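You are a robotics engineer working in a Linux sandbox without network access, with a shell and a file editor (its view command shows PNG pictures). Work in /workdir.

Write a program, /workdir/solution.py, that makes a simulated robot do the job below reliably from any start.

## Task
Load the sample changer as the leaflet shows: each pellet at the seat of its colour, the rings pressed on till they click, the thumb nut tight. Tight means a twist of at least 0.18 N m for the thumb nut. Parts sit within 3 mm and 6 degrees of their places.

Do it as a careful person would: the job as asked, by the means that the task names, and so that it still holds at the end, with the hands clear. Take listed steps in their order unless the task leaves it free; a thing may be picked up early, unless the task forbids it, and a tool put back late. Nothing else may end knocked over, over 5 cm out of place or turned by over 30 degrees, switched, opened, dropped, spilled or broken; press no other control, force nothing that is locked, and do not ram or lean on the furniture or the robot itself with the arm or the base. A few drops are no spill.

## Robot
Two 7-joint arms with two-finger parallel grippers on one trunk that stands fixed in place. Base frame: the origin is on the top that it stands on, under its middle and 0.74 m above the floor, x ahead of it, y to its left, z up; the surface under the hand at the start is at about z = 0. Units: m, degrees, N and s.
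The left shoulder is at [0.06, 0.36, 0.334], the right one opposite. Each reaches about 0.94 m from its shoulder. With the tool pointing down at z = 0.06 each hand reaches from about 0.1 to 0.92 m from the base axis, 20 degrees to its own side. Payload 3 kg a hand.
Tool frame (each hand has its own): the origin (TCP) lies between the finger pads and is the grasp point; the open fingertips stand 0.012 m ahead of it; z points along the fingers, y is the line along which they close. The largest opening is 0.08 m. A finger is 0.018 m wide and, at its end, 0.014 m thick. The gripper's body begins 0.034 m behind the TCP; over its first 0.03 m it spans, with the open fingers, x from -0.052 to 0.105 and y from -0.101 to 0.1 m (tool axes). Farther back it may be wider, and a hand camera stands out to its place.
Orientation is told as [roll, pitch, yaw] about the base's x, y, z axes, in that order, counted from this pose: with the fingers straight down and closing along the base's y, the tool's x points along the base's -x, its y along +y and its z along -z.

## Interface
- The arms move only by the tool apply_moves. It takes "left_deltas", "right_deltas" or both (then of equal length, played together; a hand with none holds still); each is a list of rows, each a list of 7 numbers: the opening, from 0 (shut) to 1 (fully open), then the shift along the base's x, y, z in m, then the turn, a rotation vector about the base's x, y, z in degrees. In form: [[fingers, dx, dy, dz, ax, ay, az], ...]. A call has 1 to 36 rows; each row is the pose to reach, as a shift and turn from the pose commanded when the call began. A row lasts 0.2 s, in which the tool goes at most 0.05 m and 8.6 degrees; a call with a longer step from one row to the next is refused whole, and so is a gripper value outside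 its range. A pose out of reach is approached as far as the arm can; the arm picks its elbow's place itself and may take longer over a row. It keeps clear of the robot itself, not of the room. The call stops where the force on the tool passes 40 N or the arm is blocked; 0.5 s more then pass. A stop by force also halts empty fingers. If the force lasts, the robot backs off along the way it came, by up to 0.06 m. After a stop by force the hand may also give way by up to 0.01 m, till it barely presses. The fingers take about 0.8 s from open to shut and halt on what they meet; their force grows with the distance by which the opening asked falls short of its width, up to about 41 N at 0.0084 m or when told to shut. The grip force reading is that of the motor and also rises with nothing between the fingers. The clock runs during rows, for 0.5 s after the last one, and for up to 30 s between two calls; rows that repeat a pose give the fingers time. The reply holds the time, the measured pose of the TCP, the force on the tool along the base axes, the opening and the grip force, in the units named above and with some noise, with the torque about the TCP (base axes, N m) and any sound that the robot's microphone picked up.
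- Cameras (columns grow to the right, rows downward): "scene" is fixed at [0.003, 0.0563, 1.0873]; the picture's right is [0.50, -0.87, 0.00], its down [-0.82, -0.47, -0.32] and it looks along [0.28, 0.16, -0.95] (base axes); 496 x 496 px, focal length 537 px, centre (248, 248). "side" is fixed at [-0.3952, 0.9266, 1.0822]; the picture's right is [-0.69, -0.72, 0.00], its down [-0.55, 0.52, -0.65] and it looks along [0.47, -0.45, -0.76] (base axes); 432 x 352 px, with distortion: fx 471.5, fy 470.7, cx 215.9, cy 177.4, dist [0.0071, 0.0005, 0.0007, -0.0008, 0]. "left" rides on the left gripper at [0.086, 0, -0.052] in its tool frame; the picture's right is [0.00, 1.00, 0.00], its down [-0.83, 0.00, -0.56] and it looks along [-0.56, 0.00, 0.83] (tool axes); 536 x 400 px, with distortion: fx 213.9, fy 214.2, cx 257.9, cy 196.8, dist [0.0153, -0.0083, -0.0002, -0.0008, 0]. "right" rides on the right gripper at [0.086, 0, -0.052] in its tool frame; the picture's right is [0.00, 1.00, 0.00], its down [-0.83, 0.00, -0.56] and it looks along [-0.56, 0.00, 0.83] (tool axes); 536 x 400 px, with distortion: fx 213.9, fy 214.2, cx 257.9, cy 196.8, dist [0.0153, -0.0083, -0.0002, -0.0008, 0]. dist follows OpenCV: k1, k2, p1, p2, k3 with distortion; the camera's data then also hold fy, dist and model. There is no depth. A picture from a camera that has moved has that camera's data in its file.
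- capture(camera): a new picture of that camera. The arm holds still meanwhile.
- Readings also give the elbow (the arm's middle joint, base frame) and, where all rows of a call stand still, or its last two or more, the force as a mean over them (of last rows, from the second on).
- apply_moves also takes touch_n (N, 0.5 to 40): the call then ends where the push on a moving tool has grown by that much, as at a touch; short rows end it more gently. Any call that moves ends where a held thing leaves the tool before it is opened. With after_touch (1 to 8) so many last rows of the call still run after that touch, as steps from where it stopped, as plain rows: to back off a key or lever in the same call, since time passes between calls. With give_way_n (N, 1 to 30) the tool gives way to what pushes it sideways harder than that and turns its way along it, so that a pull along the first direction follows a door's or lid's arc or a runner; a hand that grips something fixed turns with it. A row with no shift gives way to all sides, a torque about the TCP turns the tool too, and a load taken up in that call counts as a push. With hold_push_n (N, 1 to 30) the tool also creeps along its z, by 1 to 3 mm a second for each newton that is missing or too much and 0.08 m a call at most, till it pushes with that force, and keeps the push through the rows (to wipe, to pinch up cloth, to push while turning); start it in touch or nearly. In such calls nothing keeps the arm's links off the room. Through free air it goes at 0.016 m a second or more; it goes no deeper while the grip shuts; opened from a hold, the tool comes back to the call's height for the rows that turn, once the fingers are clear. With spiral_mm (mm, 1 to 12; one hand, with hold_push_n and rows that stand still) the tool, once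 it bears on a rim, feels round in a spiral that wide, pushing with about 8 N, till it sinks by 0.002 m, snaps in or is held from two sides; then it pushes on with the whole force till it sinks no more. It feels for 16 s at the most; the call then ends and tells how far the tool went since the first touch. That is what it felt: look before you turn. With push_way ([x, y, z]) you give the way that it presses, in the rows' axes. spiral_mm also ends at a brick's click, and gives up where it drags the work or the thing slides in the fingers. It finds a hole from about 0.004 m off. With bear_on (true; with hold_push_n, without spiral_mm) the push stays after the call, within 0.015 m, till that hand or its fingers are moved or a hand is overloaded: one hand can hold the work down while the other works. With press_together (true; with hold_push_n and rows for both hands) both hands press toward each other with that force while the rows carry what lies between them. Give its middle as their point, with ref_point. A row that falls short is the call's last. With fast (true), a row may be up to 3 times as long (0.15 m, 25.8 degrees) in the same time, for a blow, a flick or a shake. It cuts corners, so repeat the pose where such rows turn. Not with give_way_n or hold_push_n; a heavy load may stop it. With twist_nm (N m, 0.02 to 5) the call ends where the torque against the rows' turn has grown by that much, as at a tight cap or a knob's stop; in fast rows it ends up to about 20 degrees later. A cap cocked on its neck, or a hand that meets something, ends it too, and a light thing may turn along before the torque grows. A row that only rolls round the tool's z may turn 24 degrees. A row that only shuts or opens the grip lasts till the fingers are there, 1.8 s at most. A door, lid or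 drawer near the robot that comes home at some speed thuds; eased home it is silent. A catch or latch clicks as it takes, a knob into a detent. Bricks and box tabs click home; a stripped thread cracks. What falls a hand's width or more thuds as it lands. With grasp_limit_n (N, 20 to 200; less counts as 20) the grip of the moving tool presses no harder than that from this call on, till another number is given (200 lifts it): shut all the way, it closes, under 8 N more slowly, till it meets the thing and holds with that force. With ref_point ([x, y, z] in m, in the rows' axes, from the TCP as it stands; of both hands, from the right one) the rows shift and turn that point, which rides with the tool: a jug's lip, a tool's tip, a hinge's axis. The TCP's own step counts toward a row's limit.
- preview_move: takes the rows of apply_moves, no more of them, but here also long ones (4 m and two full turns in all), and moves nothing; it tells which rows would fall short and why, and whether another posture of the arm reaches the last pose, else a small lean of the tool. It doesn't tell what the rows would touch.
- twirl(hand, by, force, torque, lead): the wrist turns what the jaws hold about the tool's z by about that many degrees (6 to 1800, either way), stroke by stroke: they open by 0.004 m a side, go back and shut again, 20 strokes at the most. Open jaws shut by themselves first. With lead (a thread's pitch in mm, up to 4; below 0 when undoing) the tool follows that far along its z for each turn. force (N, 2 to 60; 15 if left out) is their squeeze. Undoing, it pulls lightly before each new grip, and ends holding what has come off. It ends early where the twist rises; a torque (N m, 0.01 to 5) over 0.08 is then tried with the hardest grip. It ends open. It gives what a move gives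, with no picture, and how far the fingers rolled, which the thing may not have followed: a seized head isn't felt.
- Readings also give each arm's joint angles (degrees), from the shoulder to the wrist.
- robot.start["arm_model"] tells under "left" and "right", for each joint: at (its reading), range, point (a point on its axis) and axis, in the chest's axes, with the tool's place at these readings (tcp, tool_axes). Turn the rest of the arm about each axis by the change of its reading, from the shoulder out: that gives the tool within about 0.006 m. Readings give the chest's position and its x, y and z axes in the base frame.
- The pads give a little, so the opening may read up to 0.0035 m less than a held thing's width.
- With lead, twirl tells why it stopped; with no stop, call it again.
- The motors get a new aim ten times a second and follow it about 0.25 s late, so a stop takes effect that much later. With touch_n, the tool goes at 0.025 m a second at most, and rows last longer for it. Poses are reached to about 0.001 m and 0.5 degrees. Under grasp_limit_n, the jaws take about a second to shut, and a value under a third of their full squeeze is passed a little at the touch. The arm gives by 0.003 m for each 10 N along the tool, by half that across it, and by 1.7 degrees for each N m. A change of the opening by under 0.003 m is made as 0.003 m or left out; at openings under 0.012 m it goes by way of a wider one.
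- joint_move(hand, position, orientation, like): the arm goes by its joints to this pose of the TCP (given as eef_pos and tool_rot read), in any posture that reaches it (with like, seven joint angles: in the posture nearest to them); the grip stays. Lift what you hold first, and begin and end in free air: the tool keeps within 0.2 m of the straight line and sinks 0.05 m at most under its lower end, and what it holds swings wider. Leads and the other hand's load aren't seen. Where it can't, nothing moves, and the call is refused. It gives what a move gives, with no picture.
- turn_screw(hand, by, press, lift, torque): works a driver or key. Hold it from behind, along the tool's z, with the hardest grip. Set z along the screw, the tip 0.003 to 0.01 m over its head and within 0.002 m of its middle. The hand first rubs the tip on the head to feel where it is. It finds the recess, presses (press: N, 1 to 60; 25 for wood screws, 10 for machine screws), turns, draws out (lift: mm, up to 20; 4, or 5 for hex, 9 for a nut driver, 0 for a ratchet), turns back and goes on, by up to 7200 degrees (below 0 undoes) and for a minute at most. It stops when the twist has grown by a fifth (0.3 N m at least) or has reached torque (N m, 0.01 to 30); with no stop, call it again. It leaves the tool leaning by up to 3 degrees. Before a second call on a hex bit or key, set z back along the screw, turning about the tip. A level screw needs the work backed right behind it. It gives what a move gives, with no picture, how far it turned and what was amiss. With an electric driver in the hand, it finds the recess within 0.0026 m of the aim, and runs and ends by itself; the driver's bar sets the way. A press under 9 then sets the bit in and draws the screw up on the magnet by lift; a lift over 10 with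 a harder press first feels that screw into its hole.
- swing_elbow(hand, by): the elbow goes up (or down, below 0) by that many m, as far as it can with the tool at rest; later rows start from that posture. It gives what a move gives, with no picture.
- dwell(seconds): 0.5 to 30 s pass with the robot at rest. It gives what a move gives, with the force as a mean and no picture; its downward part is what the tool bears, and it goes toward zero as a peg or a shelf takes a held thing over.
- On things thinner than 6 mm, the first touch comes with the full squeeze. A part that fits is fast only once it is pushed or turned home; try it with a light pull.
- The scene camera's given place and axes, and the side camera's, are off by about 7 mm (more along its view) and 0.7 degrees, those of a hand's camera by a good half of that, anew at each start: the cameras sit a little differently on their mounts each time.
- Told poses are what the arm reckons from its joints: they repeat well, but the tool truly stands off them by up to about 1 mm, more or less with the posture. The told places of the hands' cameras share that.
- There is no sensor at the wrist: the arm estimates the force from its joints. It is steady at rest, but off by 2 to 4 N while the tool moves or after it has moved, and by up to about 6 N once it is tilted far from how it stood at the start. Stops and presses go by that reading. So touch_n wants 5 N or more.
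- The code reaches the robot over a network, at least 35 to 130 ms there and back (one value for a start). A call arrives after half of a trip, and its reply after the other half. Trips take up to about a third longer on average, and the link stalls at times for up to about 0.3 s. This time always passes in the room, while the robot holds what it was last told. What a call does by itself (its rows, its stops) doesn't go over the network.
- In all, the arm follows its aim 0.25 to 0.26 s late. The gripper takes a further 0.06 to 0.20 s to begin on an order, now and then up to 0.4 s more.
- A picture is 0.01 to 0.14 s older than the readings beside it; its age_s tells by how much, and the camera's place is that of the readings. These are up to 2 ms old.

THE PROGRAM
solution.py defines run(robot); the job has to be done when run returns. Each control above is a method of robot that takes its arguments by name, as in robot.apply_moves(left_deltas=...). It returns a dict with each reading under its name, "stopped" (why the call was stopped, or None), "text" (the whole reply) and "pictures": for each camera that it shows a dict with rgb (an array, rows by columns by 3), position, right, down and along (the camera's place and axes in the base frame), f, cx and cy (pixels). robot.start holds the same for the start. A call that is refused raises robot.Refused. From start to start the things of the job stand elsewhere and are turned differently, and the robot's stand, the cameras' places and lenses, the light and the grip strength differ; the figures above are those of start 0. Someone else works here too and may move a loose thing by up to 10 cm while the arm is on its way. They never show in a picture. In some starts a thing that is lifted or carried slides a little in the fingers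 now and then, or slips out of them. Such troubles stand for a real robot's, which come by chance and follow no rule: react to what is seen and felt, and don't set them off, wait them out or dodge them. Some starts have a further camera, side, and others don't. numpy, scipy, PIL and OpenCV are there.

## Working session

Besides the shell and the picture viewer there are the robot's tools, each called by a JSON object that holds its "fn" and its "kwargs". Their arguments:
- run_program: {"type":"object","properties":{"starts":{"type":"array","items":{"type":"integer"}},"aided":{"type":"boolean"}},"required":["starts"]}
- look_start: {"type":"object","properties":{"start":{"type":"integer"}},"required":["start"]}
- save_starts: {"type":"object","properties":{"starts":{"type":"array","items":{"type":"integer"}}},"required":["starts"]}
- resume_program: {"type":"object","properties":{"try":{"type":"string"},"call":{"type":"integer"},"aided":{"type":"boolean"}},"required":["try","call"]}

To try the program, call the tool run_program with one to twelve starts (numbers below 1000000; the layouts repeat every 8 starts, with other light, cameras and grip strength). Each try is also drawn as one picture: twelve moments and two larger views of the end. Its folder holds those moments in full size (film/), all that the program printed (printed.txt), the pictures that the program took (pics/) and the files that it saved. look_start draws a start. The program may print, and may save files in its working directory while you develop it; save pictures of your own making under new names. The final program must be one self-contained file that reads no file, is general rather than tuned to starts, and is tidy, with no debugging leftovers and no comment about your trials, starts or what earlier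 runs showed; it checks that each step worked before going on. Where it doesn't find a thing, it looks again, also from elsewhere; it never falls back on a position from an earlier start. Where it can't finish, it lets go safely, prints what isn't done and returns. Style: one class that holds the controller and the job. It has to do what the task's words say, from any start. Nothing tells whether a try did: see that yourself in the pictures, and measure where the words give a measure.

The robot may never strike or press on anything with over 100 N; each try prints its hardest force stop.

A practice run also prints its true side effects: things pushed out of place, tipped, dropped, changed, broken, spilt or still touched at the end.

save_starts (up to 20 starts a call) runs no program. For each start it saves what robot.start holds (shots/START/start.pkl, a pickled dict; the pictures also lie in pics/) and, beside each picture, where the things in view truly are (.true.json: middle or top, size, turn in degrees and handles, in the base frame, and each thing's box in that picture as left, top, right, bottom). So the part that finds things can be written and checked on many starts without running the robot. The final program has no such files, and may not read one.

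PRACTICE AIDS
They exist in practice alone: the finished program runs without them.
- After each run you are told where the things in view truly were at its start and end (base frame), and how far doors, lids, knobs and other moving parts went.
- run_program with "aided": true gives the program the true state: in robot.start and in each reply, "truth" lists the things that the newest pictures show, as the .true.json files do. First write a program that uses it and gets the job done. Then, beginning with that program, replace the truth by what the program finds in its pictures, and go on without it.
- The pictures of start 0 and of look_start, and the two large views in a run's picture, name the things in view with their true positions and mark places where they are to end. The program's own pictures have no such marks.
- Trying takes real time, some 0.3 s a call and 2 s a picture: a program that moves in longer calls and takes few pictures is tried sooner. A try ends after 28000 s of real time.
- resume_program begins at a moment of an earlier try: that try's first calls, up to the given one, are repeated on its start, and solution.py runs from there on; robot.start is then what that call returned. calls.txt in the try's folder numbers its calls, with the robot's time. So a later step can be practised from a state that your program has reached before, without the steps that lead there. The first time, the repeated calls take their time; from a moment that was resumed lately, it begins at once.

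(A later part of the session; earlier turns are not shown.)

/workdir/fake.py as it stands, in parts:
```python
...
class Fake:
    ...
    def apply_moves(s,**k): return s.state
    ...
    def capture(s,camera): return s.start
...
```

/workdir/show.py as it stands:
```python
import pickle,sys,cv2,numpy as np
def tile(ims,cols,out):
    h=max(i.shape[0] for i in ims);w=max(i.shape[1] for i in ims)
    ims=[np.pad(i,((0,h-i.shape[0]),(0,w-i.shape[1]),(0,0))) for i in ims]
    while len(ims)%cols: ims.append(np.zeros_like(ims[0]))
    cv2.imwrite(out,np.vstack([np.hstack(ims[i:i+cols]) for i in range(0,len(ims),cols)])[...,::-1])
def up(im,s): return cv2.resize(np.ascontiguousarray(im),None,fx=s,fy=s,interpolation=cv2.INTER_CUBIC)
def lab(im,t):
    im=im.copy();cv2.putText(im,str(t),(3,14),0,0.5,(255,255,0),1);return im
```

```bash
cd /workdir && ls runs/012_start2 runs/012_start2/pics; cat tmp/probe.txt; echo; cut -c1-620 runs/012_start2/out.txt
```

```text
runs/012_start2:
calls.txt
film
film.png
out.txt
pics
printed.txt
solution.py

runs/012_start2/pics:
615_left.json
615_left.png
620_left.json
620_left.png
625_left.json
625_left.png
629_left.json
629_left.png
631_left.json
631_left.png
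/workdir/runs/012_start2
start 909.1 [0.4099, 0.1766, 0.1113] [-0.2, -0.7, -121.6] F [0.0, 0.5, 0.1] T [-0.05, 0.08, -0.01] w 0.0286 29.4 q [27.8, 1.9, -0.1, 157.0, 1.8, 21.4, -95.6] None {'arm_model': {'left': {'at': [-27.04, -27.84, 2.5, 157.15, 1.52, 50.67, -25.81], 'range': [[-164.0, 164.0], [-99.0, 99.0], [-164.0, 164.0], [6.0, 174.0], [-164.0, 164.0], [-33.0, 179.0], [-209.0, 119.0]], 'point': [[0.06, 0.36, 0.0], [0.06, 0.36, 0.0], [-0.0714, 0.2929, 0.2795], [-0.0049, 0.3228, 0.318], [0.3106, 0.4729, 0.1384], [0.3106, 0.4729, 0.1384], [0.3898, 0.5112, 0.0314]], 'axis': [[0.0, 0.0, -1.0], [-0.4547, 0.8907, 0.0], [0.4159, 0.2123, -0.
down 911.1 [0.4097, 0.1774, 0.1063] [-0.2, -0.7, -121.6] F [1.2, 1.0, 0.0] T [-0.04, 0.14, 0.08] w 0.0286 29.5 q [27.7, 2.8, -0.1, 157.0, 1.9, 20.5, -95.7] stopped in row 7 (left hand): the force on the tool changed by as much as was asked; the commanded pose now lies on the row's line, as far along as the tool got {'stopped in row 7 (left hand)': "the force on the tool changed by as much as was asked; the commanded pose now lies on the row's line, as far along as the tool got"}
roll 912.4 [0.4098, 0.1773, 0.1061] [-0.2, -0.7, -151.9] F [-0.3, 1.2, 2.9] T [-0.09, 0.1, -0.11] w 0.0286 28.8 q [25.7, 2.9, 1.8, 156.8, 0.9, 20.9, -125.1] None {}
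roll 913.6 [0.4099, 0.1771, 0.106] [-0.2, -0.6, 178.2] F [0.0, 1.1, 5.6] T [-0.17, 0.27, -0.04] w 0.0286 29.1 q [23.7, 2.9, 3.7, 156.7, -0.3, 21.1, -154.0] None {}
twirl 940.5 [0.4095, 0.1768, 0.1057] [-0.4, -0.2, 177.8] F [0.8, 0.4, -2.2] T [-0.17, 0.05, 0.03] w 0.0448 0.0 q [16.0, 2.9, 11.3, 157.0, -2.5, 20.5, -152.6] None {'fingers rolled': 360.0, 'strokes': 3}
time: 940.5
left_eef_pos: [0.4095, 0.1768, 0.1057]
left_tool_rot: [-0.4, -0.2, 177.8]
left_ft_force: [0.8, 0.4, -2.2]
left_mean force: [0.75, 0.39, -2.43]
left_torque: [-0.17, 0.05, 0.03]
left_gripper_width: 0.0448
left_grasp_force: 0.0
left_joint angles: [16.0, 2.9, 11.3, 157.0, -2.5, 20.5, -152.6]
left_elbow: [0.1492, 0.3177, 0.645]
right_eef_pos: [0.3198, -0.1028, 0.453]
right_tool_rot: [-0.1, 0.0, 110.4]
right_ft_force: [1.2, 1.7, 0.4]
right_mean force: [1.16, 1.75, 0.28]
right_torque: [-0.11, 0.25, 0.09]
right_gripper_width: 0.0395
right_grasp_force: 0.1
right_joint angles: [57.9, -35.9, 
twirl 968.1 [0.4101, 0.1769, 0.1044] [-0.8, -0.1, 178.0] F [0.9, 0.2, -1.1] T [0.08, 0.1, -0.15] w 0.0448 0.1 q [11.2, 3.4, 15.8, 156.8, -4.5, 20.5, -150.7] None {'fingers rolled': 360.0, 'strokes': 3}

twirl 996.0 [0.4094, 0.177, 0.1037] [-0.9, 0.1, 177.9] F [2.0, 1.4, -0.5] T [-0.1, 0.32, -0.04] w 0.0448 0.1 q [8.2, 3.5, 18.7, 156.9, -5.7, 20.1, -149.9] None {'fingers rolled': 360.0, 'strokes': 3}

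twirl 1024.1 [0.4096, 0.1766, 0.1026] [-1.0, 0.3, 177.9] F [1.2, 0.8, -1.0] T [-0.16, 0.35, -0.17] w 0.0445 0.1 q [6.1, 3.8, 20.5, 156.9, -7.0, 19.8, -148.9] None {'fingers rolled': 360.0, 'strokes': 3}

twirl 1052.0 [0.4094, 0.1767, 0.1012] [-0.5, 0.3, 177.5] F [1.4, 0.3, -0.5] T [0.03, 0.26, -0.21] w 0.0445 0.0 q [4.3, 4.0, 22.2, 157.2, -6.3, 19.1, -150.1] None {'fingers rolled': 360.0, 'strokes': 3}

twirl 1087.1 [0.4095, 0.177, 0.1002] [0.7, 0.9, -87.2] F [1.1, 0.6, -0.4] T [0.0, 0.32, 0.09] w 0.0448 0.1 q [11.2, 4.1, 15.6, 157.2, -6.8, 18.8, -54.0] the twist at the wrist rose to the torque asked for {'fingers rolled': 316.0, 'strokes': 4}
time: 1087.1
left_eef_pos: [0.4095, 0.177, 0.1002]
left_tool_rot: [0.7, 0.9, -87.2]
left_ft_force: [1.1, 0.6, -0.4]
left_mean force: [0.74, 0.21, 0.06]
left_torque: [0.0, 0.32, 0.09]
left_gripper_width: 0.0448
left_grasp_force: 0.1
left_joint angles: [11.2, 4.1, 15.6, 157.2, -6.8, 18.8, -54.0]
left_elbow: [0.156, 0.3189, 0.6441]
right_eef_pos: [0.3198, -0.1028, 0.453]
right_tool_rot: [0.0, 0.0, 110.4]
right_ft_force: [1.1, 1.7, 0.3]
right_mean force: [1.12, 1.76, 0.4]
right_torque: [-0.05, 0.19, 0.11]
right_gripper_width: 0.0395
right_grasp_force: 0.3
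right_joint angles: [57.8, -35.8, -9.9, 13
up 1088.4 [0.409, 0.1772, 0.1601] [0.7, 0.9, -87.1] F [1.3, 0.8, -2.0] T [-0.1, 0.22, -0.3] w 0.0476 0.0 q [12.1, -7.7, 16.5, 157.3, 2.1, 29.9, -60.6] None {}
```

```bash
cd /workdir && cat runs/012_start2/calls.txt | tail -16 | tr '\n' ';'; python - <<'EOF'
from show import *
ims=[up(cv2.imread(f'/workdir/runs/012_start2/pics/{n}_left.png')[200:400,140:380,::-1],2) for n in (615,620,629)]+[up(cv2.imread(f'/workdir/runs/012_start2/pics/631_left.png')[110:310,140:380,::-1],2)]
tile(ims,2,'/workdir/tmp/a.png')
EOF
cat > solution.py <<'EOF'
import numpy as np, os
def run(robot):
    h='left'
    f=open('out.txt','w')
    def show(tag,o):
        print(tag,o['time'],o[h+'_eef_pos'],o[h+'_tool_rot'],'F',o[h+'_ft_force'],'T',o[h+'_torque'],'w',o[h+'_gripper_width'],o[h+'_grasp_force'],'q7',o[h+'_joint angles'][6],o['stopped'],
          {k:v for k,v in o.items() if k in('heard','fingers rolled','strokes')},file=f,flush=True)
        return o
    def cap():
        o=robot.capture(camera=h)
        print([ {k:v for k,v in t.items() if k!='box'} for t in o.get('truth',[]) if not any(w in t['name'] for w in('cup','pellet','ring','spacer'))],file=f)
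    cap()
    for tq in (0.28,0.35,0.45,0.6,0.8,1.1,1.5):
        o=show('twirl %.2f'%tq,robot.twirl(hand=h,by=60,force=15,torque=tq,lead=1.25))
        cap()
    show('up',robot.apply_moves(left_deltas=[[.6,0,0,0.02*k,0,0,0] for k in range(1,4)]))
    cap()
EOF
```

```text
559 909.1 s apply_moves;560 911.1 s apply_moves;561 911.2 s capture;562 912.4 s apply_moves;563 913.6 s apply_moves;564 940.5 s twirl;565 940.6 s capture;566 968.1 s twirl;567 996.0 s twirl;568 1024.1 s twirl;569 1024.2 s capture;570 1052.0 s twirl;571 1087.1 s twirl;572 1087.2 s capture;573 1088.4 s apply_moves;574 1088.5 s capture;
```

View /workdir/tmp/a.png

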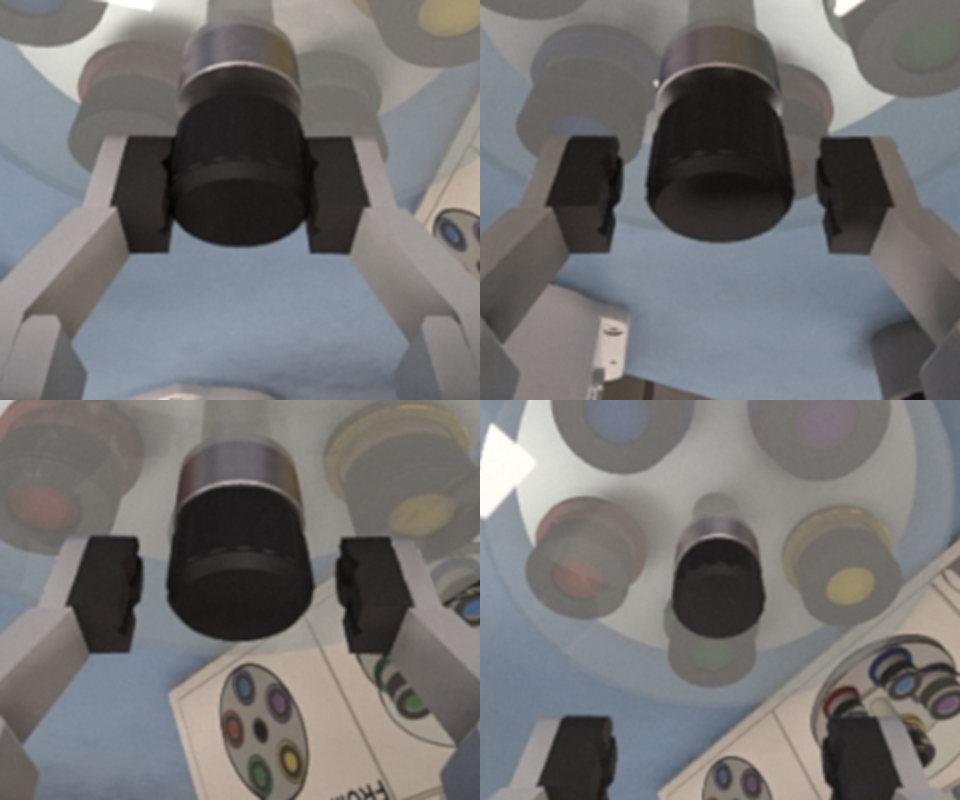

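{"fn": "resume_program", "kwargs": {"try": "012_start2", "call": 571, "aided": true}}

```text
start 2: the program ran to its end; ended at 1208 s after 17 calls; force stops 0; side effects: none; picture: runs/013_start2/film.png
truly, at the start (base frame, m): sample changer middle [0.345, 0.223, 0.046], turned -144.0 degrees; sample cup middle [0.279, 0.385, 0.01], turned -133.0 degrees; blue pellet middle [0.555, 0.409, 0.012], turned -142.0 degrees; sample cup middle [0.351, 0.442, 0.01], turned -100.0 degrees; red pellet middle [0.685, 0.52, 0.012], turned -142.0 degrees; sample cup middle [0.458, 0.541, 0.01], turned -124.0 degrees; green pellet middle [0.505, 0.38, 0.012], turned -142.0 degrees; sample cup middle [0.469, 0.46, 0.01], turned -114.0 degrees; yellow pellet middle [0.645, 0.479, 0.012], turned -142.0 degrees; sample cup middle [0.548, 0.665, 0.01], turned -141.0 degrees; purple pellet middle [0.595, 0.45, 0.012], turned -142.0 degrees; white spacer middle [0.283, 0.095, 0.017], turned -148.0 degrees; dust cover middle [0.176, -0.028, 0.009], turned -135.0 degrees; snap ring middle [0.148, 0.212, 0.008], turned 163.0 degrees; snap ring middle [0.228, 0.133, 0.008], turned 149.0 degrees; snap ring middle [0.096, 0.124, 0.008], turned 114.0 degrees
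truly, at the end (base frame, m): sample changer middle [0.41, 0.171, 0.046], turned -145.0 degrees; sample cup middle [0.375, 0.221, 0.04], turned -153.0 degrees; blue pellet middle [0.375, 0.221, 0.052], turned -107.0 degrees; red pellet middle [0.351, 0.154, 0.052], turned 146.0 degrees; green pellet middle [0.408, 0.11, 0.052], turned 152.0 degrees; sample cup middle [0.446, 0.219, 0.04], turned -168.0 degrees; yellow pellet middle [0.467, 0.151, 0.052], turned -104.0 degrees; sample cup middle [0.408, 0.11, 0.04], turned 175.0 degrees; purple pellet middle [0.446, 0.219, 0.052], turned -110.0 degrees; white spacer middle [0.409, 0.17, 0.047], turned -155.0 degrees; dust cover middle [0.41, 0.171, 0.073], turned -91.0 degrees; snap ring middle [0.351, 0.153, 0.052], turned 132.0 degrees; snap ring middle [0.446, 0.219, 0.052], turned 99.0 degrees; snap ring middle [0.375, 0.221, 0.052], turned 78.0 degrees; snap ring middle [0.408, 0.11, 0.052], turned 158.0 degrees; snap ring middle [0.467, 0.15, 0.052], turned 131.0 degrees
```

```bash
cd /workdir && cut -c1-700 runs/013_start2/out.txt
```

```text
[{'name': 'sample changer', 'centre': [0.41, 0.177, 0.046], 'size': [0.18, 0.18, 0.091], 'yaw': -143.0, 'tilt': 0, 'foot_top_z': [0.0, 0.091]}, {'name': 'dust cover', 'centre': [0.41, 0.177, 0.073], 'size': [0.176, 0.176, 0.018], 'yaw': -89.0, 'tilt': 0, 'foot_top_z': [0.064, 0.082]}]
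twirl 0.28 1099.3 [0.4093, 0.1769, 0.1002] [0.2, 0.8, -88.7] F [0.7, 0.6, -1.4] T [-0.14, 0.4, -0.17] w 0.0448 0.0 q7 -56.4 the twist at the wrist rose to the torque asked for {'fingers rolled': 2.0, 'strokes': 2}
[{'name': 'sample changer', 'centre': [0.409, 0.177, 0.046], 'size': [0.18, 0.18, 0.091], 'yaw': -143.0, 'tilt': 0, 'foot_top_z': [0.0, 0.091]}, {'name': 'dust cover', 'centre': [0.41, 0.177, 0.073], 'size': [0.176, 0.176, 0.018], 'yaw': -89.0, 'tilt': 0, 'foot_top_z': [0.064, 0.082]}]
twirl 0.35 1115.2 [0.411, 0.1785, 0.1003] [-0.6, 0.4, -149.4] F [1.9, 1.1, -1.2] T [-0.09, 0.18, -0.24] w 0.0448 0.1 q7 -117.0 None {'fingers rolled': 60.0, 'strokes': 3}
[{'name': 'sample changer', 'centre': [0.409, 0.177, 0.046], 'size': [0.18, 0.18, 0.091], 'yaw': -143.0, 'tilt': 0, 'foot_top_z': [0.0, 0.091]}, {'name': 'dust cover', 'centre': [0.41, 0.177, 0.073], 'size': [0.176, 0.176, 0.018], 'yaw': -89.0, 'tilt': 0, 'foot_top_z': [0.064, 0.082]}]
twirl 0.45 1131.0 [0.4136, 0.1772, 0.1006] [-0.7, 0.7, -178.8] F [1.6, 0.5, -1.4] T [-0.18, 0.37, -0.1] w 0.0448 0.1 q7 -144.9 None {'fingers rolled': 60.0, 'strokes': 2}
[{'name': 'sample changer', 'centre': [0.409, 0.177, 0.046], 'size': [0.18, 0.18, 0.091], 'yaw': -143.0, 'tilt': 0, 'foot_top_z': [0.0, 0.091]}, {'name': 'dust cover', 'centre': [0.41, 0.177, 0.073], 'size': [0.176, 0.176, 0.018], 'yaw': -89.0, 'tilt': 0, 'foot_top_z': [0.064, 0.082]}]
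twirl 0.60 1139.5 [0.4158, 0.1678, 0.1005] [-0.8, -0.5, 121.3] F [1.3, 1.3, -1.3] T [-0.2, 0.16, -0.18] w 0.0445 0.1 q7 -202.0 None {'fingers rolled': 60.0, 'strokes': 1}
[{'name': 'sample changer', 'centre': [0.409, 0.177, 0.046], 'size': [0.18, 0.18, 0.091], 'yaw': -143.0, 'tilt': 0, 'foot_top_z': [0.0, 0.091]}, {'name': 'dust cover', 'centre': [0.41, 0.177, 0.073], 'size': [0.176, 0.176, 0.018], 'yaw': -89.0, 'tilt': 0, 'foot_top_z': [0.064, 0.082]}]
twirl 0.80 1175.5 [0.416, 0.1722, 0.1011] [-0.3, 1.0, -174.0] F [1.2, 0.4, -1.5] T [-0.05, 0.12, -0.18] w 0.0664 0.0 q7 -139.7 None {'fingers rolled': 60.0, 'strokes': 3}
[{'name': 'sample changer', 'centre': [0.41, 0.171, 0.046], 'size': [0.18, 0.18, 0.091], 'yaw': -145.0, 'tilt': 0, 'foot_top_z': [0.0, 0.091]}, {'name': 'dust cover', 'centre': [0.41, 0.171, 0.073], 'size': [0.176, 0.176, 0.018], 'yaw': -91.0, 'tilt': 0, 'foot_top_z': [0.064, 0.082]}]
twirl 1.10 1191.5 [0.4073, 0.1698, 0.1018] [-0.4, 1.0, -173.0] F [1.5, 0.9, -0.6] T [-0.07, 0.23, 0.01] w 0.0451 0.2 q7 -138.2 None {'fingers rolled': 60.0, 'strokes': 2}
[{'name': 'sample changer', 'centre': [0.41, 0.171, 0.046], 'size': [0.18, 0.18, 0.091], 'yaw': -145.0, 'tilt': 0, 'foot_top_z': [0.0, 0.091]}, {'name': 'dust cover', 'centre': [0.41, 0.171, 0.073], 'size': [0.176, 0.176, 0.018], 'yaw': -91.0, 'tilt': 0, 'foot_top_z': [0.064, 0.082]}]
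twirl 1.50 1206.0 [0.4093, 0.1703, 0.1024] [-0.3, 1.4, -172.1] F [0.8, 1.5, -1.5] T [-0.29, 0.03, -0.18] w 0.0451 0.1 q7 -137.0 None {'fingers rolled': 60.0, 'strokes': 2}
[{'name': 'sample changer', 'centre': [0.41, 0.171, 0.046], 'size': [0.18, 0.18, 0.091], 'yaw': -145.0, 'tilt': 0, 'foot_top_z': [0.0, 0.091]}, {'name': 'dust cover', 'centre': [0.41, 0.171, 0.073], 'size': [0.176, 0.176, 0.018], 'yaw': -91.0, 'tilt': 0, 'foot_top_z': [0.064, 0.082]}]
up 1207.8 [0.409, 0.1707, 0.1623] [-0.2, 1.4, -172.1] F [1.9, 0.4, -1.5] T [-0.27, 0.23, -0.11] w 0.0479 0.0 q7 -146.4 None {}
[{'name': 'sample changer', 'centre': [0.41, 0.171, 0.046], 'size': [0.18, 0.18, 0.091], 'yaw': -145.0, 'tilt': 0, 'foot_top_z': [0.0, 0.091]}, {'name': 'dust cover', 'centre': [0.41, 0.171, 0.073], 'size': [0.176, 0.176, 0.018], 'yaw': -91.0, 'tilt': 0, 'foot_top_z': [0.064, 0.082]}]
```

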